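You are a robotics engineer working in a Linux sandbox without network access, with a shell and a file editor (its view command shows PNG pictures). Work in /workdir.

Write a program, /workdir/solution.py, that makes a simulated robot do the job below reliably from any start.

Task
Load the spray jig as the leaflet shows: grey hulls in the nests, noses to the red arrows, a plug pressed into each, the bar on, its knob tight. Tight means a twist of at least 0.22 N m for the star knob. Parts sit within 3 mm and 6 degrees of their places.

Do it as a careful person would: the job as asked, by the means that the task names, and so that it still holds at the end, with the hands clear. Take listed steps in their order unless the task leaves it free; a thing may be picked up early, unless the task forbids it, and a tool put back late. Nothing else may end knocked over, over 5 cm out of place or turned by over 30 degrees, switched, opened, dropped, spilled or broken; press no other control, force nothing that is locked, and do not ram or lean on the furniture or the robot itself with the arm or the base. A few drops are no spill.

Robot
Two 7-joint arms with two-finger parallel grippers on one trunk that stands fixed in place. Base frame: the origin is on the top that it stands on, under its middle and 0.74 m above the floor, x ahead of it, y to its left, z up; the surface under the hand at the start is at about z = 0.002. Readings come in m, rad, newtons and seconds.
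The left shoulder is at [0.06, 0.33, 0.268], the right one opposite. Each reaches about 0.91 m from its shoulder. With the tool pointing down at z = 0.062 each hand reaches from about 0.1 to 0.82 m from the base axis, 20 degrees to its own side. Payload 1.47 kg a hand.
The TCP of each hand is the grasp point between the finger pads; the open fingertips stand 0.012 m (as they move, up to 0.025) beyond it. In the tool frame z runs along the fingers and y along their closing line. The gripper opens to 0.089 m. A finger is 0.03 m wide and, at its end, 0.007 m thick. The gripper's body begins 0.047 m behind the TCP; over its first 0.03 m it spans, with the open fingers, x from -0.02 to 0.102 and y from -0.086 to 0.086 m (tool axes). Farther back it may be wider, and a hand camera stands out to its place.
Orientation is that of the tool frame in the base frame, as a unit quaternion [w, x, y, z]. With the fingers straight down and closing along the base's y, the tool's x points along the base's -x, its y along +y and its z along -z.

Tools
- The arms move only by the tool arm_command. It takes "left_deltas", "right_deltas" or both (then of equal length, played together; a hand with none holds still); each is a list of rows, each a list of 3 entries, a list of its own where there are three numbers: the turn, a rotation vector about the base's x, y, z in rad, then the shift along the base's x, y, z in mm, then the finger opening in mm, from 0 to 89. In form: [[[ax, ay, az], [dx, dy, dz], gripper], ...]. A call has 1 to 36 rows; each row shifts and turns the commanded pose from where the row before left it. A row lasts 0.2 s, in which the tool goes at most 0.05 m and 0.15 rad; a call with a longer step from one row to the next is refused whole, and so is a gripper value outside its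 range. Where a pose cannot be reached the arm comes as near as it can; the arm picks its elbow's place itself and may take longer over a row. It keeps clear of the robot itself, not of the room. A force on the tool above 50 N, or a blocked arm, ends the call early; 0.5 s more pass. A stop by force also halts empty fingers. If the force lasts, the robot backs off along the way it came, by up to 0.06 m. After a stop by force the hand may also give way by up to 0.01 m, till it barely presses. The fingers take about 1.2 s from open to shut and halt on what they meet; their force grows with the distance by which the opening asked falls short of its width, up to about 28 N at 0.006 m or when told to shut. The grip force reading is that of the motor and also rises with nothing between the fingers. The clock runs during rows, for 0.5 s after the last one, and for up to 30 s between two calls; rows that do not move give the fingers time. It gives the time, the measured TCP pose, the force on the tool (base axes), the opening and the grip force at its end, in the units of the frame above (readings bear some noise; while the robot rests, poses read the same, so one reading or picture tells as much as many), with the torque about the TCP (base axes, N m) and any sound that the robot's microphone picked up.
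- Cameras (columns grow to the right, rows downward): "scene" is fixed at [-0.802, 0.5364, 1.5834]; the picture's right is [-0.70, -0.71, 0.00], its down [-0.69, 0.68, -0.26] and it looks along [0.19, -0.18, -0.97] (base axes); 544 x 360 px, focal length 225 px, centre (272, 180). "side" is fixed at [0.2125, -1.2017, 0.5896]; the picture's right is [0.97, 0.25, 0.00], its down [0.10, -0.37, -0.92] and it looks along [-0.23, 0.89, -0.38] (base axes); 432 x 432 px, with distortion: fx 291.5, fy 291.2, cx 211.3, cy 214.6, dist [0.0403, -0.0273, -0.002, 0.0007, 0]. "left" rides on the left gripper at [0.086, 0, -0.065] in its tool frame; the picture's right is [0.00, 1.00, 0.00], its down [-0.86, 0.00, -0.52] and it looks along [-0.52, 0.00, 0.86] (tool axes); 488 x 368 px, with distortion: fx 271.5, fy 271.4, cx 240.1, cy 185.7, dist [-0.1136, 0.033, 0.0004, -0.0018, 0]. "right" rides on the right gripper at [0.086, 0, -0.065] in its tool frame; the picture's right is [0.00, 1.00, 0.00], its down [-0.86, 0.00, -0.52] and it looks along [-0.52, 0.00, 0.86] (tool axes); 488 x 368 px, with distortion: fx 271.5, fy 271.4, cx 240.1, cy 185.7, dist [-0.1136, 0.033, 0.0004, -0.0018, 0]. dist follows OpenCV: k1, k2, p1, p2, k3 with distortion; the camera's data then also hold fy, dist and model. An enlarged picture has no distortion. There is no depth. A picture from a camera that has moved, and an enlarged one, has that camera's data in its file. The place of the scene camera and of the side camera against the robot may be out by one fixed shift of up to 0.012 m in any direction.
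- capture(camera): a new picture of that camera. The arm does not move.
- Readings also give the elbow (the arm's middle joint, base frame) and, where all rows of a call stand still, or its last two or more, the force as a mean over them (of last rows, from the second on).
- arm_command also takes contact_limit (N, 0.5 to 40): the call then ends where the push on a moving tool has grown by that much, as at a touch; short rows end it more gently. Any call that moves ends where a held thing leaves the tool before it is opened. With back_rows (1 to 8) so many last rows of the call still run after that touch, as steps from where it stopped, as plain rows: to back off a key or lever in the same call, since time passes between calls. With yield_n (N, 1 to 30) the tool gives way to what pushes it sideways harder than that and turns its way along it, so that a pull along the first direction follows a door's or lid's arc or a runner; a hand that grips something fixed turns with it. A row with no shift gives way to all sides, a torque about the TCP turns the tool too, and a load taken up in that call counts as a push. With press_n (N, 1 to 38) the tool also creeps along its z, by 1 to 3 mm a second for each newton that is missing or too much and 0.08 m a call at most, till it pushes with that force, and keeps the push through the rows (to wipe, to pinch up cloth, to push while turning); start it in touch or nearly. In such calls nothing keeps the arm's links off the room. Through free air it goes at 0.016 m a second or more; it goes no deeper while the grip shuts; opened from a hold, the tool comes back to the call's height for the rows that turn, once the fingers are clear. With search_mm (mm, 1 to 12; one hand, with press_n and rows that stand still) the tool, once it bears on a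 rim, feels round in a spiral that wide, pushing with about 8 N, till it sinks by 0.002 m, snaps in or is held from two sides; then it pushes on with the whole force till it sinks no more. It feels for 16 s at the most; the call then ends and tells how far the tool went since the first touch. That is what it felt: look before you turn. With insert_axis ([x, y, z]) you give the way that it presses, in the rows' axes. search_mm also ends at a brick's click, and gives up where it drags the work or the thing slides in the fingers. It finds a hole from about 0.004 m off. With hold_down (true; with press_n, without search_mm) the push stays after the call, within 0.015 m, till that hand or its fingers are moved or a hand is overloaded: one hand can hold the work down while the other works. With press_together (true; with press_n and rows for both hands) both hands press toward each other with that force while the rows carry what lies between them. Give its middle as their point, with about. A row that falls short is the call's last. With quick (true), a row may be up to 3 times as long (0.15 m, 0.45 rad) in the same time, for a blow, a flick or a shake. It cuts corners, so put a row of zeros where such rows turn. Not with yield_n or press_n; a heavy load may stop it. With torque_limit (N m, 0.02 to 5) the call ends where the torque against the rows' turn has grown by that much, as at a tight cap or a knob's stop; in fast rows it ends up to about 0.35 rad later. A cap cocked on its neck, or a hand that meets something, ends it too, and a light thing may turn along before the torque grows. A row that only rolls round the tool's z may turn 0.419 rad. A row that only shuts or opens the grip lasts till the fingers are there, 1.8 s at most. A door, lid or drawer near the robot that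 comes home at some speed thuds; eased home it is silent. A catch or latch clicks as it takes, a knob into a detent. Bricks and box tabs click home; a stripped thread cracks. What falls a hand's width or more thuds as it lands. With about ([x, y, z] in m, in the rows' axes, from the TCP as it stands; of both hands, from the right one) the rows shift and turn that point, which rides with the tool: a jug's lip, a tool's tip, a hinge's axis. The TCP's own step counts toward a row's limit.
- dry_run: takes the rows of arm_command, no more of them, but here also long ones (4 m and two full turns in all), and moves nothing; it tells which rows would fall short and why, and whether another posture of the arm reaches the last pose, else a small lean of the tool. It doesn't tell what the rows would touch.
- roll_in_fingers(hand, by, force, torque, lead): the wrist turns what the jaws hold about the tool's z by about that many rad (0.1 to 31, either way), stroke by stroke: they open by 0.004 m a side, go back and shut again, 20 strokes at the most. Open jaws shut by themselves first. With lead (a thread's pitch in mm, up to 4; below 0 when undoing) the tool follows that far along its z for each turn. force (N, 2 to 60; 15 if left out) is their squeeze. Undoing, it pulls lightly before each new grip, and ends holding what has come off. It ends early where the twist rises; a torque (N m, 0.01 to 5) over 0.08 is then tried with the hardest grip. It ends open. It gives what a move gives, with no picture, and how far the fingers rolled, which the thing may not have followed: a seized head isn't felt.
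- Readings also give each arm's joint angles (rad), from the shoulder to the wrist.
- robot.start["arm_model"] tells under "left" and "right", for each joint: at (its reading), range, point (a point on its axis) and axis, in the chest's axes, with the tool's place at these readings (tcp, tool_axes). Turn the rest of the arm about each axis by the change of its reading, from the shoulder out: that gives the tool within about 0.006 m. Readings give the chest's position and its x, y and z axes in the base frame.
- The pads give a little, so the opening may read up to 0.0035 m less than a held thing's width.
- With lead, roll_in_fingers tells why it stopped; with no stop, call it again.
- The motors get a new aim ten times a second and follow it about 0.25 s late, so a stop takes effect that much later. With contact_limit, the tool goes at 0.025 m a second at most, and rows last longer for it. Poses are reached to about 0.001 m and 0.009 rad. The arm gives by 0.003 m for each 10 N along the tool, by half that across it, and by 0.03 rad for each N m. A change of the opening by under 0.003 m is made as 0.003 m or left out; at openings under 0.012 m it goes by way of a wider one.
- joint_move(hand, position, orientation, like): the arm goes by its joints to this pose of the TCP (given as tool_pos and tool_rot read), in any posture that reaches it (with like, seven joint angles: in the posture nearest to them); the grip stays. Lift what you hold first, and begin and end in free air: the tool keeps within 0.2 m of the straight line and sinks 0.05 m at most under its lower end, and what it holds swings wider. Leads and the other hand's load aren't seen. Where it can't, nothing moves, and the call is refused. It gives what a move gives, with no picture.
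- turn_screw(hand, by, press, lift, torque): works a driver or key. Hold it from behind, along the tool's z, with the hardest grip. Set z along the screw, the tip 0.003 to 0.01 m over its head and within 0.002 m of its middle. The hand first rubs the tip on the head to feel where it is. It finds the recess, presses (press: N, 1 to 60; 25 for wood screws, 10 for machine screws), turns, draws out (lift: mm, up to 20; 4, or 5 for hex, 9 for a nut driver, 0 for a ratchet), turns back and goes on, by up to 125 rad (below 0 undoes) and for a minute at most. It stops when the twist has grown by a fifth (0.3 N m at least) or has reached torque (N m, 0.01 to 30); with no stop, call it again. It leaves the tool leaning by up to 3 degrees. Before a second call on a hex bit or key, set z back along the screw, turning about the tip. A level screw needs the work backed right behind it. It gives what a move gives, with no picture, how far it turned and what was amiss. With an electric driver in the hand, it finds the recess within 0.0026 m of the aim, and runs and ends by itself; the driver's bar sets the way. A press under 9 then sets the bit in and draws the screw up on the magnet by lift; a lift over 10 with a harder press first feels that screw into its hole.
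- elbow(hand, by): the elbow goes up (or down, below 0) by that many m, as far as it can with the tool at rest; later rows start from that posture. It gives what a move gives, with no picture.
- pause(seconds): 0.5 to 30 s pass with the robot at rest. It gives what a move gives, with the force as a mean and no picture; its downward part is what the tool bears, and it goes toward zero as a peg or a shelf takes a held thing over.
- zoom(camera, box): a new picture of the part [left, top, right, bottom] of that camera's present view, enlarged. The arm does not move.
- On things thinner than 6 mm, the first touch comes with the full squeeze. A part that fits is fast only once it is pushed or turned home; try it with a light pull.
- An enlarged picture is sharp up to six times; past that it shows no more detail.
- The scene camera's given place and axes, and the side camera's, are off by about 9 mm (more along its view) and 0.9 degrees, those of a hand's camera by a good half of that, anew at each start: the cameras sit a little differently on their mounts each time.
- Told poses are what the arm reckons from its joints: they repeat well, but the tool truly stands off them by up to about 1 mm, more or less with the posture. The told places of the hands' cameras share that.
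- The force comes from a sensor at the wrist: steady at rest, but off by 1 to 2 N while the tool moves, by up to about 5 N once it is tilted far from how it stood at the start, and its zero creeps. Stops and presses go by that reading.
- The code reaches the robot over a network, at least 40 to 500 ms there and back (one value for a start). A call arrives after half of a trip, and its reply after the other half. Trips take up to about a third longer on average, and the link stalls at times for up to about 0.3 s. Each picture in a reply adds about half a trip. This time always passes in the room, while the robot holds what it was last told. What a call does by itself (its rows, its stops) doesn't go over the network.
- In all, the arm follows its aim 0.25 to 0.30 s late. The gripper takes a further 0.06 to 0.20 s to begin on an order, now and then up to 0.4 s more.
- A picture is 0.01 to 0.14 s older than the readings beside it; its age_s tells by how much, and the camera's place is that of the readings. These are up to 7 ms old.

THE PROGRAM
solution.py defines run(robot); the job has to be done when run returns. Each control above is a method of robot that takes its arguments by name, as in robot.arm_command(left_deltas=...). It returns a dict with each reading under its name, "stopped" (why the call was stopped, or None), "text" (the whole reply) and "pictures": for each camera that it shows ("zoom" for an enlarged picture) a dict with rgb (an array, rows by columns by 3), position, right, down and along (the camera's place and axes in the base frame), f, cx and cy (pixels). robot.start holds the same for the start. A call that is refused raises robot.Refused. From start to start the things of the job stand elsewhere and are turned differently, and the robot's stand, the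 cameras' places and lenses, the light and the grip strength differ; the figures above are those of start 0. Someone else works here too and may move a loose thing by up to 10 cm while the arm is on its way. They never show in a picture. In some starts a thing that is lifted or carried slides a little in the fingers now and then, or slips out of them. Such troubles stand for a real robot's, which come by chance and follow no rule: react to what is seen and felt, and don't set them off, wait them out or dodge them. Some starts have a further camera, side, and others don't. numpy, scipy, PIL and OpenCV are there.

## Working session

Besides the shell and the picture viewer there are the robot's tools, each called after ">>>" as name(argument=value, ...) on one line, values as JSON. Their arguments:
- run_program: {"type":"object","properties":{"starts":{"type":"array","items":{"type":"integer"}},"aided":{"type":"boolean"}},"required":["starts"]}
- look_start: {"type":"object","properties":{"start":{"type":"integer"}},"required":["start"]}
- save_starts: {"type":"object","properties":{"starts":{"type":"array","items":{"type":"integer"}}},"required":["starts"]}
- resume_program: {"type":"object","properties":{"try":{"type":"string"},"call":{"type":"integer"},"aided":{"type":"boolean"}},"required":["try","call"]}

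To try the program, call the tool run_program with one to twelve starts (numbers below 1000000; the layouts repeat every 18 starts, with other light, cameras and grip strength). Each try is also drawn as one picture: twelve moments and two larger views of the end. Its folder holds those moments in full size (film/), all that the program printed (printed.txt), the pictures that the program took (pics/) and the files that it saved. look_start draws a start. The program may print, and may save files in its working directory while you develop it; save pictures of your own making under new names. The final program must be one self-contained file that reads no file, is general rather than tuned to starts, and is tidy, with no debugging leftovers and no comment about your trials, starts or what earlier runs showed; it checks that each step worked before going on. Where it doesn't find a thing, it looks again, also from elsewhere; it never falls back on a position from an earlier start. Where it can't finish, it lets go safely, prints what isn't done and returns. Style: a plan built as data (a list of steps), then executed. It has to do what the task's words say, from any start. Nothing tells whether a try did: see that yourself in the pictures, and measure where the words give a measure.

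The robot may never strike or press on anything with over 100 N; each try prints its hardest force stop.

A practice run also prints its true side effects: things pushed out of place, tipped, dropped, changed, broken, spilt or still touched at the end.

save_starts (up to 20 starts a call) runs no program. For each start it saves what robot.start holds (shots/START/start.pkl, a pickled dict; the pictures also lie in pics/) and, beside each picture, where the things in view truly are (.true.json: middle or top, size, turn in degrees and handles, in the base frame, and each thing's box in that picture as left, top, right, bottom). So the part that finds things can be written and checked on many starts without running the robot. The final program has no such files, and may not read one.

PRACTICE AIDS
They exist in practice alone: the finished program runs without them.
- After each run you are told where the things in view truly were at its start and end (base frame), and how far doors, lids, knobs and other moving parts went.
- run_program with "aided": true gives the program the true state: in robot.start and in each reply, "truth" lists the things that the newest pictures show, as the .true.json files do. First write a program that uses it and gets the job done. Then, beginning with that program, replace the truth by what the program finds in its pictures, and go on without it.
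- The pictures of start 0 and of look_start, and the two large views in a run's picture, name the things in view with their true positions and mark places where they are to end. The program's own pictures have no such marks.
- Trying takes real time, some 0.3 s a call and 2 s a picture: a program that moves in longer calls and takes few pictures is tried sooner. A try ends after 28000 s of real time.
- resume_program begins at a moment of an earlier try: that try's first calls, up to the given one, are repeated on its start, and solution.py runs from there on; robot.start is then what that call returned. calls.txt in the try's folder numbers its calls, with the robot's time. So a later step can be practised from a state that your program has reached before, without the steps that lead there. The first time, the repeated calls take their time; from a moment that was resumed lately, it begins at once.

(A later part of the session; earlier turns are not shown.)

View /workdir/a.png

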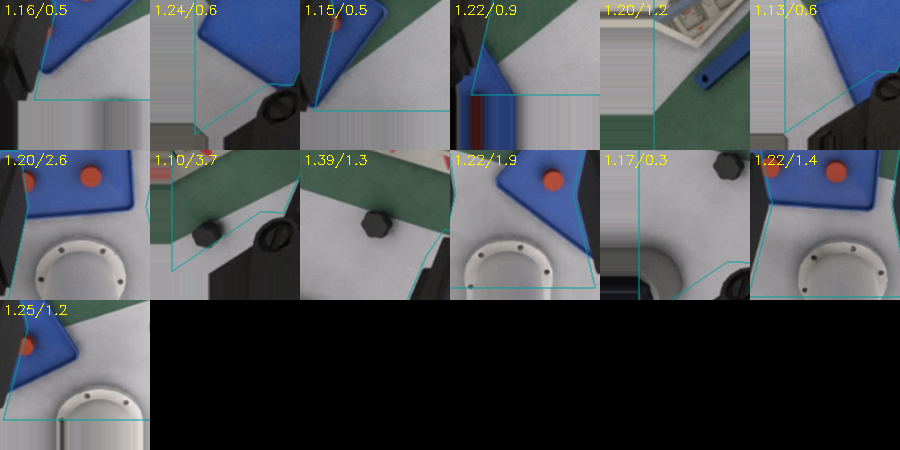

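```bash
cd /workdir && wc -l src/*.py && cat src/a_geometry.py src/b_view.py src/c_fit.py src/d_shapes.py
```

```text
   90 src/a_geometry.py
  132 src/b_view.py
  133 src/c_fit.py
   66 src/d_shapes.py
  101 src/e_find.py
   85 src/e_tumbled.py
   64 src/f_room.py
  236 src/g_arm.py
   65 src/h_grasp.py
  384 src/i_job.py
 1356 total
"""Load the spray jig: four hulls, a plug in each, the clamp bar, the star knob.

Everything is found with the hand cameras. Each camera's mount is first calibrated on the
jig's red arrows; parts are then located by fitting models of their edges to the pictures.
Lengths are in m and angles in rad; a pose is a 4 x 4 matrix in the base frame.
"""
from collections import namedtuple
from dataclasses import dataclass
from itertools import permutations, product

import cv2
import numpy as np
from scipy.ndimage import gaussian_filter1d
from scipy.optimize import least_squares
from scipy.spatial.transform import Rotation

MM = 0.001
DEG = np.pi / 180
UP = np.array([0.0, 0.0, 1.0])


class Trouble(Exception):
    """A move or a check did not work out; the step may be tried again."""


# ---------------------------------------------------------------- geometry

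def turn(x=0.0, y=0.0, z=0.0):
    """The rotation matrix of a rotation vector."""
    return Rotation.from_rotvec([x, y, z]).as_matrix()


def frame(position=(0, 0, 0), axes=np.eye(3)):
    pose = np.eye(4)
    pose[:3, :3], pose[:3, 3] = axes, position
    return pose


def carry(pose, points):
    """Points given in a pose's own frame, in the frame that the pose is given in."""
    return np.asarray(points, float) @ pose[:3, :3].T + pose[:3, 3]


def unit(vectors):
    return vectors / np.maximum(np.linalg.norm(vectors, axis=-1, keepdims=True), 1e-12)


def wrap(angle):
    return (angle + np.pi) % (2 * np.pi) - np.pi


def heading(vector):
    return np.arctan2(vector[1], vector[0])


def toward(angle):
    return np.array([np.cos(angle), np.sin(angle), 0.0])


def tilt(pose):
    """How far a pose's z leans from straight up."""
    return np.arccos(np.clip(pose[2, 2], -1, 1))


def angle_between(a, b):
    return Rotation.from_matrix(a[:3, :3].T @ b[:3, :3]).magnitude()


def between(a, b, share):
    """The pose that share of the way from a to b."""
    spin = Rotation.from_matrix(b[:3, :3] @ a[:3, :3].T).as_rotvec()
    return frame(a[:3, 3] + share * (b - a)[:3, 3], turn(*share * spin) @ a[:3, :3])


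def apart(a, b):
    """The level distance between two points."""
    return np.hypot(a[0] - b[0], a[1] - b[1])


def ring(radius, z, count=48, lobe=0.0):
    """Points round the z axis; `lobe` is the height of six lobes, two of them along y."""
    angle = np.arange(count) * 2 * np.pi / count
    radius = radius - lobe * np.cos(6 * angle)
    return np.c_[radius * np.cos(angle), radius * np.sin(angle), np.full(count, z)]


def box(xs, ys, zs):
    return np.array([(x, y, z) for x in xs for y in ys for z in zs], float)


# ---------------------------------------------------------------- pictures

PAD_HALF = 16 * MM                              # half the width of a finger
CREAM = np.array([182.0, 178.0, 170.0])         # pictures are scaled to give the jig this colour
CHANNELS = {"light": (0.3, 0.5, 0.2), "dark": (0, -1, 0),
            "red": (1, -0.5, -0.5), "blue": (-0.5, -0.5, 1)}


def fingertip(opening):
    """How far the fingertips stand beyond the TCP; they swing on 55 mm links."""
    return np.sqrt(0.055 ** 2 - (opening / 2 - 0.009) ** 2) - 0.030


def finger_blocks(opening):
    """The corners of the fingers and their links, as convex blocks in the tool frame."""
    tip, half = fingertip(opening), opening / 2
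    for side in (-1, 1):
        pad = box((-PAD_HALF, PAD_HALF), (half, half + 0.007), (tip - 0.042, tip))
        back = box((-0.009, 0.009), (half + 0.007, half + 0.013), (tip - 0.042, tip - 0.008))
        joint = box((-PAD_HALF, PAD_HALF), (half, half + 0.016), (tip - 0.052, tip - 0.042))
        knuckle = box((-0.008, 0.008), (half / 2 + 0.04, half / 2 + 0.063), (-0.06, -0.048))
        for block in (np.r_[pad, back], np.r_[joint, knuckle]):
            yield block * (1, side, 1)


class View:
    """A picture of a hand camera, with that camera's pose in the tool frame and its gains."""

    def __init__(self, picture, tool, opening, camera, gains):
        self.rgb = np.float32(picture["rgb"] * gains)
        self.focal = np.array([picture["f"], picture.get("fy", picture["f"])])
        self.middle = np.array([picture["cx"], picture["cy"]]) - 0.5
        self.lens = np.array(picture.get("dist", np.zeros(5)), float)
        self.tool, self.opening = tool, opening
        self.channels = {name: self.rgb @ np.float32(mix) for name, mix in CHANNELS.items()}
        self.remount(camera)

    def remount(self, camera):
        self.pose = self.tool @ camera
        self.eye = self.pose[:3, 3]
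        self._free = None

    def project(self, points):
        local = (points - self.eye) @ self.pose[:3, :3]
        depth = np.maximum(local[..., 2], 1e-3)
        x, y = np.clip(local[..., 0] / depth, -3, 3), np.clip(local[..., 1] / depth, -3, 3)
        k1, k2, p1, p2, k3 = self.lens
        r2 = x * x + y * y
        radial = 1 + r2 * (k1 + r2 * (k2 + r2 * k3))
        bent = np.stack([x * radial + 2 * p1 * x * y + p2 * (r2 + 2 * x * x),
                         y * radial + 2 * p2 * x * y + p1 * (r2 + 2 * y * y)], axis=-1)
        return bent * self.focal + self.middle

    def cast(self, pixels, z):
        """Where the pixels' rays meet the level z."""
        flat = (np.asarray(pixels, float).reshape(-1, 1, 2) - self.middle) / self.focal
        flat = cv2.undistortPointsIter(flat, np.eye(3), self.lens, None, None, (3, 20, 1e-9))
        rays = np.c_[flat[:, 0], np.ones(len(flat))] @ self.pose[:3, :3].T
        return self.eye + rays * (z - self.eye[2]) / np.minimum(rays[:, 2:], -1e-3)

    def sample(self, image, points):
        """An image of this view's size, read at a grid of points in space."""
        pixels = self.project(points).astype(np.float32)
        return cv2.remap(image, pixels[..., 0], pixels[..., 1], cv2.INTER_LINEAR)

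    def cover(self, pose, solids):
        """A mask of the pixels that convex solids at a pose cover."""
        mask = np.zeros(self.rgb.shape[:2], np.uint8)
        for solid in solids:
            corners = np.clip(self.project(carry(pose, solid)), -2000, 2000)
            cv2.fillConvexPoly(mask, cv2.convexHull(np.int32(16 * corners)), 1, shift=4)
        return mask

    @property
    def free(self):
        """1 where the picture shows the room, 0 at its border and on the hand's fingers."""
        if self._free is None:
            fingers = self.cover(self.tool, finger_blocks(self.opening))
            self._free = np.float32(np.pad(1 - fingers[2:-2, 2:-2], 2))
        return self._free

    def shows(self, points):
        return self.sample(self.free, np.reshape(points, (1, -1, 3)))[0] > 0.99

    def plan(self, z, cell=1 * MM, span=0.36):
        """The picture as seen from above on the level z: (points, colours, where known)."""
        middle = self.cast([np.array(self.rgb.shape[1::-1]) / 2], z)[0]
        steps = np.arange(-span, span, cell)
        points = np.stack(np.meshgrid(middle[0] + steps, middle[1] + steps, [z]), axis=-1)[:, :, 0]
        return points, self.sample(self.rgb, points), self.sample(self.free, points) > 0.99


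def is_red(rgb):
    return rgb[..., 0] > 1.35 * np.maximum(rgb[..., 1], rgb[..., 2]) + 6


def is_blue(rgb):
    return (rgb[..., 2] > 1.5 * rgb[..., 0] + 10) & (rgb[..., 2] > 1.2 * rgb[..., 1] + 4)


def is_green(rgb):
    return (rgb[..., 1] > 1.15 * rgb[..., 0] + 2) & (rgb[..., 1] > 1.04 * rgb[..., 2])


def is_plain(rgb):
    return ~(is_red(rgb) | is_green(rgb) | is_blue(rgb))


def is_black(rgb):
    return is_plain(rgb) & (rgb.max(axis=-1) < 95)


def is_grey(rgb):
    """Primer is darker than the table and cooler than the jig, also where that is in shadow."""
    red, green, blue = np.moveaxis(rgb / CREAM, -1, 0)
    return is_plain(rgb) & ((green < 0.3) | (green < 0.9) & (blue > 1.025 * red))


def disc(size):
    return cv2.getStructuringElement(cv2.MORPH_ELLIPSE, (size, size))


def patches(mask, least, most):
    """The connected patches of a mask with an area in that range, each as its indices."""
    count, labels, stats, _ = cv2.connectedComponentsWithStats(mask.astype(np.uint8))
    for label in range(1, count):
        left, top, width, height, area = stats[label]
        if least <= area <= most:
            rows, columns = np.nonzero(labels[top:top + height, left:left + width] == label)
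            yield rows + top, columns + left


# ---------------------------------------------------------------- fitting shapes to pictures

# Edge points, each with the direction along the edge and the one across it. A "line" is thin
# and dark, a "hole" is dark on its inner side, an "outline" is a solid's edge against the room.
Edges = namedtuple("Edges", "kind points along across")
# How far along its normal each edge point was found, and by how much blur may swell it.
Measured = namedtuple("Measured", "points normals offsets swell found")


def straights(kind, segments, z, spacing=2 * MM):
    """Level edges between points given in mm; an outline runs anticlockwise."""
    points, along = [], []
    for start, end in np.array(segments, float) * MM:
        count = max(2, round(np.linalg.norm(end - start) / spacing))
        points += [(*point, z) for point in np.linspace(start, end, count)]
        along += [(*unit(end - start), 0)] * count
    return Edges(kind, np.array(points), np.array(along), np.cross(along, UP))


def holes(radius, z, xs=(0,)):
    outward = np.tile(ring(1, 0, round(radius * 6000)), (len(xs), 1))
    middles = np.repeat([(x, 0, z) for x in xs], len(outward) // len(xs), axis=0)
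    return Edges("hole", middles + radius * outward, np.cross(UP, outward), outward)


def outlines(solids, view):
    """The edges that convex solids, given as point clouds, show against their background."""
    pixels = [view.project(solid).astype(np.float32) for solid in solids]
    corners = [cv2.convexHull(shown, returnPoints=False)[:, 0] for shown in pixels]
    for index, solid in enumerate(solids):
        loop = solid[np.r_[corners[index], corners[index][0]]]
        way = np.r_[0, np.cumsum(np.linalg.norm(np.diff(loop, axis=0), axis=1))]
        stations = np.arange(0.5 * MM, way[-1], max(1.2 * MM, way[-1] / 250))
        side = np.searchsorted(way, stations) - 1
        along = unit(loop[side + 1] - loop[side])
        points = loop[side] + along * (stations - way[side])[:, None]
        keep = np.ones(len(points), bool)
        for other in set(range(len(solids))) - {index}:
            polygon = pixels[other][corners[other]]
            keep &= [cv2.pointPolygonTest(polygon, tuple(pixel), True) < -1
                     for pixel in view.project(points)]
        if keep.any():
            across = np.cross(along, points - view.eye)
            yield Edges("outline", points[keep], along[keep], across[keep])


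def faces(pose, view):
    """Whether a part at that pose has its top toward the camera."""
    return unit(view.eye - pose[:3, 3]) @ pose[:3, 2] > 0.3


def edges_in_view(shape, pose, view):
    """The edges of a shape at that pose which face the camera."""
    if not shape.marks:
        yield from outlines([carry(pose, solid) for solid in shape.solids], view)
    elif faces(pose, view):
        for kind, points, along, across in shape.marks:
            points, axes = carry(pose, points), pose[:3, :3].T
            along, across = along @ axes, across @ axes
            near = np.sum(across * unit(view.eye - points), axis=1) > -0.25
            keep = near | (kind != "hole")
            if keep.any():
                yield Edges(kind, points[keep], along[keep], across[keep])


def measure(shape, edges, view, reach):
    """Search across each edge point for the edge itself."""
    rays = edges.points - view.eye
    normals = unit(np.cross(edges.along, rays))
    normals *= np.sign(np.sum(normals * edges.across, axis=1))[:, None]
    blur = max(np.median(np.linalg.norm(rays, axis=1)) / view.focal[0], 0.25 * MM)
    step = blur / 2
    count = int(reach / step) + 1
    offsets = np.arange(-count - 6, count + 7) * step
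    grid = edges.points[:, None] + offsets[:, None] * normals[:, None]
    image = view.channels[shape.colour if edges.kind == "outline" else "light"]
    profile = np.mean([view.sample(image, grid + shift * edges.along[:, None])
                       for shift in (-0.6 * MM, 0, 0.6 * MM)], axis=0)
    if edges.kind == "line":
        response, least = 4 * gaussian_filter1d(profile, 2, order=2), 0.4
    else:
        sign = 1 if edges.kind == "hole" else -1
        response, least = 2 * sign * gaussian_filter1d(profile, 2, order=1), 2.5
    free = view.sample(view.free, grid) > 0.99
    response = np.where(free[:, :-6] & free[:, 6:], response[:, 3:-3], 0)[:, 2:-2]
    offsets = offsets[5:-5]
    best = 1 + np.argmax((response * np.exp(-0.3 * (offsets / reach) ** 2))[:, 1:-1], axis=1)
    before, peak, after = (response[np.arange(len(best)), best + k] for k in (-1, 0, 1))
    fine = np.clip((before - after) / np.minimum(2 * (before - 2 * peak + after), -1e-6), -1, 1)
    shown = free[:, count + 3] & free[:, count + 9]
    found = (peak > least) & (peak >= 0.9 * np.maximum(before, after))
    swell = np.full(len(best), blur * (edges.kind == "outline"))
    columns = edges.points, normals, offsets[best] + fine * step, swell, found
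    return Measured(*(column[shown] for column in columns))


def measure_all(shape, pose, views, reach):
    parts = [measure(shape, edges, view, reach) for view in views
             for edges in edges_in_view(shape, pose, view)]
    empty = np.zeros((0, 3)), np.zeros((0, 3)), np.zeros(0), np.zeros(0), np.zeros(0, bool)
    return Measured(*(np.concatenate(column) for column in zip(empty, *parts)))


def agreement(shape, pose, view):
    """The share of a shape's visible edges that the picture shows where the pose has them.
    Each kind of edge counts the same."""
    slack = 0.35 * MM + 0.4 * np.linalg.norm(pose[:3, 3] - view.eye) / view.focal[0]
    hits = {}
    for edges in edges_in_view(shape, pose, view):
        seen = measure(shape, edges, view, 2 * MM)
        hits.setdefault(edges.kind, []).extend(seen.found & (abs(seen.offsets) < slack))
    return np.mean([sum(kind) / max(len(kind), 20) for kind in hits.values()] or [0])


def fit(shape, pose, views, slack, axes=np.eye(3), reach=4 * MM):
    """Refine a pose. `slack` is how far it may be off along and about each of `axes`."""
    slack, total = np.array(slack), np.zeros(6)
    for reach in (reach, reach, 3 * MM, 2 * MM, 1.5 * MM, 1.5 * MM):
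        seen = measure_all(shape, pose, views, reach)
        points, normals, offsets, swell, _ = (column[seen.found] for column in seen)
        pivot = carry(pose, shape.middle)
        slope = np.c_[normals @ axes, np.cross(points - pivot, normals) @ axes] * slack
        slope, change = np.c_[slope, swell], np.zeros(7)
        for scale in (reach, reach / 2, reach / 4, reach / 4):
            weight = 1 / (1 + ((offsets - slope @ change) / scale) ** 2) ** 2 / (1 * MM) ** 2
            change = np.linalg.solve(slope.T * weight @ slope + np.eye(7),
                                     slope.T * weight @ offsets - np.r_[total, 0])
        total += change[:6]
        shift, spin = (change[:6] * slack).reshape(2, 3) @ axes.T
        pose = frame(pivot + shift, turn(*spin)) @ frame(-pivot) @ pose
    return pose


# ---------------------------------------------------------------- the parts and the jig

@dataclass(eq=False)
class Shape:
    """A part as the cameras see it. Its origin is on its underside, on its hole or axis."""
    name: str
    solids: list            # convex point clouds
    tint: object            # tells which pixels have its colour
    colour: str             # the channel in which its outline stands out, if any
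    marks: list             # Edges on its top; without any, it is known by its outline
    period: float           # the turn about z after which it looks the same; 0 if it is round

    @property
    def points(self):
        return np.vstack(self.solids)

    @property
    def cloud(self):
        """Points all through the box that holds it."""
        spans = zip(self.points.min(axis=0), self.points.max(axis=0))
        return box(*(np.linspace(low, high, 2 + int((high - low) / 0.012)) for low, high in spans))

    @property
    def size(self):
        return np.ptp(self.points, axis=0)

    @property
    def middle(self):
        return self.points.min(axis=0) + self.size / 2

    def about_middle(self, axes):
        """The change of pose that turns it about its middle."""
        return frame(self.middle, axes) @ frame(-self.middle)


DECK = 21.5 * MM
GROOVES = ([((-50, y), (22, y)) for y in (-18, 18)] + [((-38.2, -15), (-38.2, 15))]
           + [((x, 19 * side), (x, 23 * side))
              for x in (-43, -31.2, -16.3, -3.3, 10.5) for side in (-1, 1)])
PROFILE = [(-42, 0), (28, 0), (41, 8), (45, 16), (25, 21.5), (-55, 21.5), (-53, 8)]    # nose along x
HULL = Shape("hull", [np.array([(x, y, z) for x, z in PROFILE for y in (-24.7, 24.7)]) * MM],
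             is_grey, None, [holes(10.7 * MM, DECK), straights("line", GROOVES, DECK)], 2 * np.pi)
PLUG = Shape("plug", [np.r_[ring(0.0118, 0.018), ring(0.0128, 0.017), ring(0.0128, 0.0063)],
                      np.r_[ring(0.0102, 0.006), ring(0.0100, 0.004), ring(0.0083, 0)]],
             is_red, "red", [], 0)
BAR_RIM = [((-178, -10), (178, -10)), ((180, -8), (180, 8)),
           ((178, 10), (-178, 10)), ((-180, 8), (-180, -8))]
BAR = Shape("bar", [box((x, x + 0.06), (-0.01, 0.01), (0, 0.012)) for x in np.linspace(-0.18, 0.12, 6)],
            is_blue, "blue",
            [holes(4.9 * MM, 0.012, (-0.1685, 0, 0.1685)),
             straights("outline", BAR_RIM, 0.012, 4 * MM)], np.pi)
KNOB = Shape("knob", [np.r_[ring(0.0159, 0.021, lobe=0.0011), ring(0.0171, 0.019, lobe=0.0012),
                            ring(0.0171, 0.008, lobe=0.0012)],
                      np.r_[ring(0.0092, 0.008), ring(0.0092, 0)]], is_black, "dark", [], np.pi / 3)

# The jig's frame is on the table under the stud, with x pointing as the arrows do.
FLOOR = 3 * MM              # loose parts lie on the table, the mat or a tray: this high, +- 3 mm
PLATE = 10 * MM
NESTS = (-0.120, -0.046, 0.046, 0.120)
ARROWS = np.array([(0.053, y, PLATE) for y in NESTS])
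POSTS = np.array([(0, -0.1685, 0.059), (0, 0, 0.064), (0, 0.1685, 0.059)])
LEAFLET = -0.165            # the nearest that its front edge comes
WALL = -0.595               # the wall on one side of the bench
BOXES = 0.58                # where the boxes and the label feeder on its other side begin
# Until the jig has been seen, the arms move as if the wall and the leaflet were this near.
CRAMPED = frame((0.31, -0.05, 0), turn(z=np.pi))
```

```bash
cd /workdir && cat src/e_find.py src/e_tumbled.py src/f_room.py
```

```text
# ---------------------------------------------------------------- finding things in a picture

def spot_arrows(view):
    """The middles of the small red triangles on the level of the jig's plate."""
    points, rgb, known = view.plan(PLATE)
    redness = rgb @ np.float32(CHANNELS["red"])
    for rows, columns in patches(is_red(rgb) & known, 90, 330):
        top, left = max(rows.min() - 4, 0), max(columns.min() - 4, 0)
        window = np.s_[top:rows.max() + 5, left:columns.max() + 5]
        if known[window].all():
            low, high = np.percentile(redness[window], (20, 95))
            weight = np.clip((redness[window] - low) / (high - low) - 0.25, 0, 0.5)
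            yield np.tensordot(weight, points[window], 2) / weight.sum()


def spot_jig(view):
    """The jig's pose and its four arrows as the view has them, or None."""
    arrows = np.array(list(spot_arrows(view)))
    for a, b in permutations(arrows, 2):
        pose = frame(axes=turn(z=heading(b - a) - np.pi / 2))
        pose[:3, 3] = (a + b) / 2 - carry(pose, ARROWS).mean(axis=0)
        gaps = np.linalg.norm(carry(pose, ARROWS)[:, None] - arrows, axis=2)
        if gaps.min(axis=1).max() < 8 * MM:
            beyond = view.sample(view.rgb, carry(pose, ARROWS + (0.03, 0, 0))[None])
            behind = view.sample(view.rgb, carry(pose, ARROWS - (0.03, 0, 0))[None])
            if is_green(beyond).sum() > is_green(behind).sum():
                return pose, arrows[gaps.argmin(axis=1)]
    return None


def groove_depth(view, poses):
    """How clearly the picture shows the grooves of a hull's deck at each of these poses."""
    grooves = HULL.marks[1]
    grids = [np.array([carry(pose, grooves.points + shift * grooves.across) for pose in poses])
             for shift in (-2 * MM, 0, 2 * MM)]
    side, groove, other = (view.sample(view.channels["light"], grid) for grid in grids)
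    shown = view.sample(view.free, grids[1]) > 0.99
    return np.mean(np.clip(np.minimum(side, other) - groove, -5, 10) * shown, axis=1)


def spot_hulls(view):
    """A hull is a dark hole amid grey; the grooves on its deck tell how it is turned."""
    points, rgb, known = view.plan(FLOOR + DECK)
    light = rgb @ np.float32(CHANNELS["light"])
    dark = light < 0.5 * cv2.morphologyEx(light, cv2.MORPH_CLOSE, np.ones((25, 25)))
    dark = cv2.morphologyEx(np.uint8(dark & known), cv2.MORPH_OPEN, disc(11))
    for patch in patches(dark, 200, 520):
        hole = points[patch].mean(axis=0) - (0, 0, DECK)
        rim = view.sample(view.rgb, hole + ring(0.015, DECK)[None])
        if np.mean(is_blue(rim) | is_green(rim)) < 0.15:
            poses = [frame(hole, turn(z=yaw * DEG)) for yaw in np.arange(0, 360, 1.5)]
            best = poses[np.argmax(groove_depth(view, poses))]
            yield [best, best @ frame(axes=turn(z=np.pi))]


def spot_plugs(view):
    points, rgb, known = view.plan(FLOOR + 0.012)
    for patch in patches(is_red(rgb) & known, 330, 1500):
        yield [frame(points[patch].mean(axis=0) - (0, 0, 0.012))]


def spot_bars(view):
    """The bar is a long blue strip; of its ends, only one need be in view."""
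    points, rgb, known = view.plan(FLOOR + 0.008, span=0.45)
    blue = np.uint8(is_blue(rgb) & known)
    wide = cv2.morphologyEx(blue, cv2.MORPH_OPEN, np.ones((41, 41)))
    wide = cv2.dilate(wide, np.ones((31, 31))) | cv2.dilate(np.uint8(~known), np.ones((9, 9)))
    for patch in patches(blue > wide, 2500, 16000):
        strip = points[patch] - (0, 0, 0.008)
        middle = strip.mean(axis=0)
        along = np.linalg.svd(strip - middle, full_matrices=False)[2][0]
        low, high = np.percentile((strip - middle) @ along, (0.3, 99.7))
        if high - low > 0.15 and len(strip) * MM ** 2 > 0.014 * (high - low):
            yield [frame(middle + shift * along, turn(z=heading(along)))
                   for shift in (low + 0.18, high - 0.18)]


def spot_knobs(view):
    points, rgb, known = view.plan(FLOOR + 0.014)
    dark = cv2.morphologyEx(np.uint8(is_black(rgb) & known), cv2.MORPH_CLOSE, disc(5))
    for patch in patches(cv2.morphologyEx(dark, cv2.MORPH_OPEN, disc(25)), 600, 2600):
        middle = points[patch].mean(axis=0) - (0, 0, 0.014)
        yield [frame(middle, turn(z=yaw * DEG)) for yaw in (0, 20, 40)]


SPOTTERS = {HULL: spot_hulls, PLUG: spot_plugs, BAR: spot_bars, KNOB: spot_knobs}


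def lying(shape):
    """The slack for fitting a part that stands on the bench."""
    return 5 * MM, 5 * MM, 2 * MM, 0, 0, 0.1 * bool(shape.period)


def sight(shape, view):
    """The poses of all parts of that shape which a view shows standing upright."""
    for guesses in SPOTTERS[shape](view):
        poses = [fit(shape, guess, [view], lying(shape)) for guess in guesses]
        scores = [agreement(shape, pose, view) for pose in poses]
        best = np.argmax(groove_depth(view, poses) if shape is HULL else scores)
        if scores[best] > 0.5:
            yield poses[best]
# ---------------------------------------------------------------- parts that lie anyhow

def evidence(shape, view, others):
    """An image that is 1 where a view has a part's colour and -1 where not. It is 0 where the
    fingers hide the room, and where one of the others, each (pose, solids), gives that colour."""
    image = np.where(shape.tint(cv2.GaussianBlur(view.rgb, (0, 0), 0.7)), 1, -1) * view.free
    for other in others:
        image[(cv2.dilate(view.cover(*other), disc(5)) > 0) & (image > 0)] = 0
    return np.float32(image)


def spot_blobs(shape, view, image):
    """Rough poses wherever such an image has a patch of about the part's size, clearest first."""
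    points, _, _ = view.plan(FLOOR + 0.015, 2 * MM)
    plan = view.sample(image, points)
    length, width, height = shape.size
    steps = np.arange(-length / 2 - 0.02, length / 2 + 0.021, 2 * MM)
    yaws = np.arange(0, np.pi, 0.012 / length) if length > 2 * width else [0]
    scores = []
    for yaw in yaws:
        x, y, _ = abs(box(steps, steps, [0])[:, [1, 0, 2]] @ turn(z=yaw)).T
        core = (x < 0.42 * length) & (y < 0.35 * (width + height) / 2)
        around = (x < length / 2 + 0.016) & (y < width / 2 + 0.016) & (y > width / 2 + 0.006)
        kernel = (core / core.sum() - 0.5 * around / around.sum()).reshape(len(steps), -1)
        scores.append(cv2.filter2D(plan, -1, kernel, borderType=cv2.BORDER_CONSTANT))
    best = np.max(scores, axis=0)
    while best.max() > 0.6:
        peak = np.unravel_index(best.argmax(), best.shape)
        yaw = yaws[np.argmax([score[peak] for score in scores])]
        spot_blobs.score = best.max()
        yield frame(points[peak], turn(z=yaw)) @ frame(-shape.middle)
        x, y, _ = np.moveaxis(abs((points - points[peak]) @ turn(z=yaw)), -1, 0)
        best[(x < 0.7 * length) & (y < 0.5 * width + 0.008)] = 0


def tally(shape, pose, views, images):
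    """The sum of the evidence within a part's silhouettes, and their area."""
    masks = [view.cover(pose, shape.solids) for view in views]
    areas = [cv2.countNonZero(mask) for mask in masks]
    return np.dot([cv2.mean(*pair)[0] for pair in zip(images, masks)], areas), sum(areas)


def climb(shape, pose, score, freedoms):
    """Shift a part, and with six freedoms turn it too, for as long as that raises a score."""
    levers = np.r_[1, 1, 1, np.hypot(*(np.roll(shape.size, k) for k in (1, 2))) / 2]
    best = score(pose)
    for step in (4 * MM, 2 * MM, 1 * MM):
        moves = [sign * step * row for row in np.diag(1 / levers)[:freedoms] for sign in (1, -1)]
        moves = [shape.about_middle(turn(*move[3:])) @ frame(move[:3]) for move in moves]
        for _ in range(6):
            start = pose
            for move in moves:
                if (value := score(pose @ move)) > best:
                    best, pose = value, pose @ move
            if pose is start:
                break
    return pose


def resolve(shape, rough, views, images):
    """The pose of a part that the first view shows at a rough one, or None if it is no such part."""
    def score(pose):
        return tally(shape, pose, views, images)[0]

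    def merit(pose):
        edged = [view for view in views if faces(pose, view) or not shape.marks]
        edges = sum(agreement(shape, pose, view) - 0.45 for view in edged)
        return min(score(pose) / area, 1) + edges / len(views)

    middle = carry(rough, shape.middle)
    along = [frame(views[0].cast(views[0].project(middle), z)[0] - middle) @ rough
             for z in np.arange(0.008, 0.08, 0.005)]
    pose = climb(shape, max(along, key=score), score, 3)
    area = tally(shape, pose, views, images)[1]
    pitches = np.linspace(-1, 1, 5) * np.arcsin(min(0.032 / shape.size[0], 1))
    turns = [turn(z=yaw) @ turn(x=roll * DEG) @ turn(y=pitch) for pitch in pitches
             for roll in range(0, 360, 45) for yaw in ((0, np.pi) if shape is HULL else (0,))]
    poses = [climb(shape, pose @ shape.about_middle(axes), score, 3) for axes in turns]
    poses += [climb(shape, pose, score, 6) for pose in sorted(poses, key=score)[-8:]]
    slack = *[3 * MM] * 3, *(6 * MM / shape.size[[1, 0, 0]] * (1, 1, bool(shape.period)))
    for keep in (8, 1):
        poses = [fit(shape, pose, views, slack, pose[:3, :3], 5 * MM) for pose in poses]
        poses = sorted(poses, key=merit)[-keep:]
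    resolve.merit = merit(poses[0])
    return poses[0] if merit(poses[0]) > (0.4 if shape is HULL else 0.7) else None
# ---------------------------------------------------------------- room to move

# A box in its own frame, grown by a radius all round.
Block = namedtuple("Block", "pose low high radius", defaults=(0,))


def block_of(shape, pose):
    return Block(pose, shape.points.min(axis=0), shape.points.max(axis=0))


def column(pose, height, radius):
    return Block(pose, (0, 0, -radius), (0, 0, height - radius), radius)


def rod(start, end, radius):
    spin = Rotation.align_vectors([end - start], [UP])[0].as_matrix()
    return Block(frame(start, spin), (0, 0, 0), (0, 0, np.linalg.norm(end - start)), radius)


MAST = [Block(frame(), (-0.02, -0.02, 0), (0.02, 0.02, 0.05), 0.03),
        Block(frame(), (-0.1, -0.04, 0.075), (0.082, 0.04, 0.112)),
        column(frame((0, 0, 0.11), turn(y=-14 * DEG)), 0.8, 0.022)]


def fixtures(jig):
    """The robot's mast, the jig, the slope of the leaflet behind it and the wall beside it."""
    posts = [column(jig @ frame((0, y, 0)), z + 2 * MM, 7 * MM) for _, y, z in POSTS]
    slope = jig @ frame((LEAFLET, 0, 0), turn(y=-30 * DEG))
    return MAST + posts + [Block(jig, (-0.07, -0.185, 0), (0.065, 0.185, PLATE)),
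                           Block(slope, (-0.3, -0.29, 0), (0, 0.29, 0.31)),
                           Block(jig, (-1, -2, -1), (1, WALL, 2))]


def clearances(points, blocks):
    """Each point's distance to the nearest block; it is below zero inside one."""
    least = np.full(len(points), np.inf)
    for pose, low, high, radius in blocks:
        local = (points - pose[:3, 3]) @ pose[:3, :3]
        out = np.maximum(low - local, local - high)
        distance = np.linalg.norm(np.maximum(out, 0), axis=1) + np.minimum(out.max(axis=1), 0)
        least = np.minimum(least, distance - radius)
    return least


def finger_points(opening):
    """Points all over the fingers, in the tool frame."""
    tip, half, span = fingertip(opening), opening / 2, np.linspace
    finger = np.r_[box(span(-PAD_HALF, PAD_HALF, 5), (half, half + 0.007), span(tip - 0.04, tip, 6)),
                   box((-0.009, 0, 0.009), [half + 0.013], span(tip - 0.05, tip - 0.008, 6))]
    return np.r_[finger, finger * (1, -1, 1)]


def body_points(opening):
    """Points all over the gripper's links and body, its camera and the wrist."""
    span, knuckle = np.linspace, opening / 2 + 0.042
    return np.r_[box((-0.012, 0.012), span(-knuckle, knuckle, 11), [-0.048]),
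                 box(span(-0.02, 0.102, 9), span(-0.04, 0.04, 6), (-0.047, -0.08)),
                 *(ring(0.045, z, 12) for z in (-0.09, -0.13, -0.17, -0.22))]


def elbow_room(tool, opening, blocks):
    """The free distance round a hand at that pose. Its body also has to clear the trays' rims."""
    fingers, body = carry(tool, finger_points(opening)), carry(tool, body_points(opening))
    return min(clearances(np.r_[fingers, body], blocks).min(), body[:, 2].min() - 0.016)
```

```bash
cd /workdir && cat src/g_arm.py src/h_grasp.py
```

```text
# ---------------------------------------------------------------- the arms

DOWN = np.diag([-1.0, 1.0, -1.0])
WIDE = 0.089                # the widest opening
TRAVEL = 0.078              # nothing on the bench but the leaflet stands this high


class Dropped(Trouble):
    """The held part has left the fingers."""


def stance(position, yaw, lean=0.0):
    """A pose of the tool. Its camera faces along `yaw`; `lean` tips it toward straight down."""
    return frame(position, turn(z=yaw) @ turn(y=lean) @ DOWN)


def raised(pose, by):
    return frame(UP * by) @ pose


def told_pose(picture):
    axes = np.column_stack([picture["right"], picture["down"], picture["along"]])
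    return frame(picture["position"], Rotation.from_matrix(axes).as_matrix())


class Linkage:
    """An arm's kinematics, from the model that the robot gives."""

    def __init__(self, start, name):
        model = start["arm_model"][name]
        chest = frame(start["chest position"], np.transpose(start["chest axes"]))
        self.zero, self.limits = np.array(model["at"]), np.array(model["range"])
        self.points = carry(chest, model["point"])
        self.axes = unit(np.array(model["axis"]) @ chest[:3, :3].T)
        self.tool = chest @ frame(model["tcp"], np.transpose(model["tool_axes"]))
        self.shoulder = self.points[0]
        self.side = np.sign(self.shoulder[1])

    def place(self, angles):
        """The tool's pose, and a point and the axis of each joint."""
        pose, points, axes = np.eye(4), [], []
        for point, axis, change in zip(self.points, self.axes, angles - self.zero):
            points.append(carry(pose, point))
            axes.append(pose[:3, :3] @ axis)
            spin = cv2.Rodrigues(axis * change)[0]
            pose = pose @ frame(point - spin @ point, spin)
        return pose @ self.tool, np.array(points), np.array(axes)

    def twist(self, tool):
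        """About how far the last joint is from its middle, where the camera is on the outside."""
        return wrap(heading(tool[:3, 1]) + np.pi / 2 - heading(tool[:3, 3] - self.shoulder))

    def solve(self, tool):
        """The angles for a pose with the elbow straight up, or None if they are out of range."""
        bearing = heading(carry(tool, (0, 0, -0.2)) - self.shoulder)
        angles = np.array([-self.side * bearing, -0.2, 0, 2.3, 0, 1, self.side * self.twist(tool)])
        for _ in range(25):
            pose, points, axes = self.place(angles)
            spin = cv2.Rodrigues(tool[:3, :3] @ pose[:3, :3].T)[0][:, 0]
            miss = np.r_[(tool - pose)[:3, 3], 0.2 * spin]
            if np.linalg.norm(miss) < 0.3 * MM:
                angles[6] = wrap(angles[6])
                spare = np.minimum(angles - self.limits[:, 0], self.limits[:, 1] - angles)
                return angles if spare.min() > 0.06 else None
            slope = np.c_[np.cross(axes, pose[:3, 3] - points), 0.2 * axes]
            slope[2] = 0
            step = slope @ np.linalg.solve(slope.T @ slope + 1e-4 * np.eye(6), miss)
            angles += step / max(1, 2 * abs(step).max())
        return None


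class Arm:
    def __init__(self, robot, name):
        self.robot, self.name = robot, name
        self.linkage = Linkage(robot.start, name)
        self.shoulder, self.side = self.linkage.shoulder, self.linkage.side
        self.other = None           # the robot's other arm
        self.jig = None             # the jig's pose as this arm reckons it
        self.held = None            # the shape in the fingers
        self.grip = None            # its pose in the tool frame
        self.read(robot.start)
        self.asked = self.opening
        self.aim = self.tool        # the commanded pose, from which the next rows start
        self.mount = np.linalg.inv(self.tool) @ told_pose(robot.start["pictures"][name])
        self.camera = self.mount    # the camera's true pose in the tool frame, once calibrated
        self.gains = CREAM / np.percentile(robot.start["pictures"][name]["rgb"], 90)

    def read(self, reply):
        w, x, y, z = reply[f"{self.name}_tool_rot"]
        self.tool = frame(reply[f"{self.name}_tool_pos"], Rotation.from_quat([x, y, z, w]).as_matrix())
        self.opening = reply[f"{self.name}_gripper_width"]
        self.angles = np.array(reply[f"{self.name}_joint angles"])
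        if reply["stopped"]:
            self.aim = self.tool
        if self.held and (self.opening < 6 * MM or "left the tool" in (reply["stopped"] or "")):
            shape, self.held = self.held, None
            raise Dropped(f"the {shape.name} slipped out of the fingers")
        return reply

    def look(self):
        """Take a picture. It tells the tool's orientation more finely than the readings do."""
        picture = self.robot.capture(camera=self.name)["pictures"][self.name]
        self.tool = frame(self.tool[:3, 3], told_pose(picture)[:3, :3] @ self.mount[:3, :3].T)
        return View(picture, self.tool, self.opening, self.camera, self.gains)

    # ------------------------------------------------------------ short, straight moves

    def rows(self, goal, step, spin):
        here, rows = self.aim, []
        way = np.linalg.norm((goal - here)[:3, 3])
        count = int(max(way / step, angle_between(here, goal) / spin)) + 1
        for pose in [between(here, goal, (index + 1) / count) for index in range(count)]:
            rotation = Rotation.from_matrix(pose[:3, :3] @ here[:3, :3].T).as_rotvec().round(3)
            shift = ((pose - here)[:3, 3] / MM).round(1)
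            here = frame(here[:3, 3] + shift * MM, turn(*rotation) @ here[:3, :3])
            rows.append([rotation.tolist(), shift.tolist(), self.asked / MM])
        return rows

    def rest(self, count):
        return [[[0, 0, 0], [0, 0, 0], self.asked / MM]] * count

    def command(self, rows, **options):
        for first in range(0, len(rows), 36):
            deltas = {f"{self.name}_deltas": rows[first:first + 36]}
            reply = self.read(self.robot.arm_command(**deltas, **options))
            if reply["stopped"]:
                break
        return reply

    def arrive(self, goal, reply):
        if reply["stopped"] or np.linalg.norm((self.tool - goal)[:3, 3]) > 8 * MM:
            self.aim = self.tool
            raise Trouble(f"the {self.name} arm did not get there ({reply['stopped']})")
        self.aim = between(goal, self.tool, 0.4)            # each reading scatters a little

    def follow(self, goal):
        """Move straight through free air."""
        self.arrive(goal, self.command(self.rows(goal, 0.02, 0.1) + self.rest(2)))

    def feel(self, goal, force, step=4 * MM):
        """Move slowly till the goal is reached or the push has grown by that force."""
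        reply = self.command(self.rows(goal, step, 0.05) + self.rest(1), contact_limit=force)
        self.aim = self.tool
        return reply

    def set_fingers(self, opening):
        opening = min(opening, WIDE)
        if opening != self.asked:
            self.asked = opening
            self.command(self.rest(1))

    # ------------------------------------------------------------ long moves, by the joints

    def bulk(self):
        """Points all over the hand and its load, in the tool frame."""
        load = [carry(self.grip, self.held.cloud)] if self.held else []
        return np.vstack([finger_points(self.opening), body_points(self.opening), *load])

    def links(self, angles):
        """The arm in a posture, as an obstacle for the other."""
        tool, joints, _ = self.linkage.place(angles)
        chain = [joints[1], joints[3], joints[5], carry(tool, (0, 0, -0.04))]
        return [rod(*ends, 0.07) for ends in zip(chain, chain[1:])]

    def aloft(self, tool, height=TRAVEL):
        """That pose, raised if need be so that the hand and its load are above that height."""
        return raised(tool, max(0, height - carry(tool, self.bulk())[:, 2].min()))

    def link_room(self, angles, blocks):
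        """The free distance round the elbow, the forearm and the wrist."""
        joints = self.linkage.place(angles)[1]
        forearm = np.linspace(joints[3], joints[4], 6)
        return (clearances(forearm, blocks) - np.linspace(0.11, 0.07, 6)).min()

    def posture(self, tool, blocks):
        """The joint angles for a pose, or None if the arm can't safely take it."""
        angles = self.linkage.solve(tool)
        return angles if angles is not None and self.link_room(angles, blocks) > 0 else None

    def passes(self, first, last, blocks):
        """Whether the arm stays in free air, or at least gets no nearer to things, on the way."""
        bulk, room = self.bulk(), []
        for angles in np.linspace(first, last, 4 + int(8 * abs(last - first).max())):
            points = carry(self.linkage.place(angles)[0], bulk)
            room.append(min(self.link_room(angles, blocks), points[:, 2].min() - 0.06,
                            clearances(points, blocks).min() - 8 * MM))
        return min(room) >= min(0, room[0] - 1 * MM)

    def route(self, goal, blocks):
        """The poses, each with its joint angles, by which the arm can swing over to a goal."""
        spot = self.shoulder * (1, 1, 0) + (0.27, -0.15 * self.side, 0)
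        hub = stance(spot, self.easy_yaw(spot))
        for lift, detour in product((0, 0.02, 0.06), ([], [hub])):
            poses = [self.aloft(pose, TRAVEL + lift) for pose in (self.aim, *detour, goal)]
            first = self.angles if poses[0][2, 3] < self.aim[2, 3] + 0.01 else self.linkage.solve(poses[0])
            postures = [first] + [self.posture(pose, blocks) for pose in poses[1:]]
            if all(angles is not None for angles in postures) and all(
                    self.passes(*leg, blocks) for leg in zip(postures, postures[1:])):
                return list(zip(poses, postures))
        return None

    def travel(self, goals, blocks):
        """Go up and across to the first of these poses that can be reached; return it."""
        blocks = blocks + self.other.links(self.other.angles)
        for goal in goals:
            route = self.posture(self.aloft(goal), blocks) is not None and self.route(goal, blocks)
            if route:
                self.rise_or_sink(route[0][0])
                if all(self.swing(*station) for station in route[1:]):
                    self.rise_or_sink(self.aloft(goal))
                    return goal
        raise Trouble(f"the {self.name} arm can't get there")

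    def rise_or_sink(self, goal):
        if abs(goal - self.aim)[2, 3] > 3 * MM:
            self.follow(goal)

    def swing(self, goal, angles):
        """Go to a pose in that posture; False if the robot finds itself in the way."""
        x, y, z, w = Rotation.from_matrix(goal[:3, :3]).as_quat().tolist()
        try:
            reply = self.robot.joint_move(hand=self.name, position=goal[:3, 3].tolist(),
                                          orientation=[w, x, y, z], like=angles.tolist())
        except self.robot.Refused:
            return False
        self.arrive(goal, self.read(reply))
        return True

    def easy_yaw(self, position):
        """The yaw that has the wrist in the middle of its range."""
        return heading(position - self.shoulder) + np.pi

    def outlook(self, spot, distance, swing, lean):
        """A pose from which the camera sees a spot at that distance, clear of the fingers."""
        tool = stance(spot, self.easy_yaw(spot) + swing, lean)
        return tool @ frame(-self.camera[:3, 3] - distance * turn(y=-23 * DEG) @ UP)
# ---------------------------------------------------------------- how the parts are held and seated

# places: where along its x the part may be taken, best first; height: the middle of its gripped
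# sides; width: its size between the fingers; gap: the fingertips' least height over its
# underside when it is seated; lean: the most that the tool may lean then.
Hold = namedtuple("Hold", "places height width gap lean")
HOLDS = {HULL: Hold((-0.025, 0.025, -0.042), 0.015, 0.0495, 0.007, 35 * DEG),
         PLUG: Hold((0,), 0.013, 0.0256, 0.009, 35 * DEG),
         BAR: Hold((0,), 0.008, 0.020, 0.003, 25 * DEG),
         KNOB: Hold((0,), 0.014, 0.034, 0.008, 2 * DEG)}
PLAYS = (16 * MM, 6 * MM)           # how much wider than a part the fingers open
Grasp = namedtuple("Grasp", "cost tool opening")


def alike(shape, pose):
    """The poses in which a part looks and works as it does in that one."""
    period = shape.period or 30 * DEG
    return [pose @ frame(axes=turn(z=k * period)) for k in range(round(2 * np.pi / period))]


def pad_spot(width, limits):
    """The point between the pads that is best covered by them, if for each (up, depth) of the
    limits they may reach only that deep below it. All is in the tool frame."""
    tip = fingertip(width)
    spots = box(np.arange(-14, 15) * MM, [0], tip - np.arange(1.5, 14, 0.5) * MM)
    cover = (tip - spots[:, 2]) * (PAD_HALF - abs(spots[:, 0]))
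    for up, depth in limits:
        cover *= spots @ up - (tip * up[2] - PAD_HALF * abs(up[0])) <= depth + 1e-6
    return spots[cover.argmax()] if cover.any() else None


def grasps(shape, part):
    """The ways to shut the fingers on a part."""
    hold = HOLDS[shape]
    for lean in np.array((0, -12, 12, -22, 22, -32, 32, 45)) * DEG:
        axes = turn(y=lean) @ DOWN
        spot = pad_spot(hold.width, [(axes[2], hold.height - hold.gap)])
        for pose, (rank, x), (narrow, play) in product(alike(shape, part), enumerate(hold.places),
                                                       enumerate(PLAYS)):
            for yaw in (0, np.pi) if shape is HULL else (0,):
                tool = pose @ stance((x, 0, hold.height), yaw, lean) @ frame(-spot)
                yield Grasp(2 * abs(lean) + 0.7 * rank + narrow, tool, hold.width + play)


def nudges(*moves):
    """Small changes of a pose, given as (x in mm, y in mm, turn in degrees)."""
    return [frame((x * MM, y * MM, 0), turn(z=yaw * DEG)) for x, y, yaw in moves]


def rosette(*radii):
    return nudges(*((*point[:2], 0) for index, radius in enumerate(radii)
                    for point in ring(radius, 0, 6 + 4 * index)))


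# free: the height over its seat at which a part still touches nothing; stages: for each ledge on
# which it may catch, the height under which it is past it, and the nudges to try.
Seating = namedtuple("Seating", "free stages")
SEATINGS = {
    HULL: Seating(8 * MM, [(2.4 * MM, nudges((-1.5, 0, 0), (1.5, 0, 0), (0, 1.5, 0), (0, -1.5, 0),
                                              (0, 0, 1), (0, 0, -1)) + rosette(2.8))]),
    PLUG: Seating(10 * MM, [(3 * MM, rosette(2))]),
    BAR: Seating(26 * MM, [(18.5 * MM, rosette(1.2, 2.4)),
                           (4 * MM, nudges((0, 0, 0.35), (0, 0, -0.35), (0, 0, 0.7), (0, 0, -0.7),
                                           (0.6, 0, 0), (-0.6, 0, 0), (0, 0, 1.1), (0, 0, -1.1)))]),
    KNOB: Seating(7 * MM, [(3 * MM, rosette(1.5))])}
```

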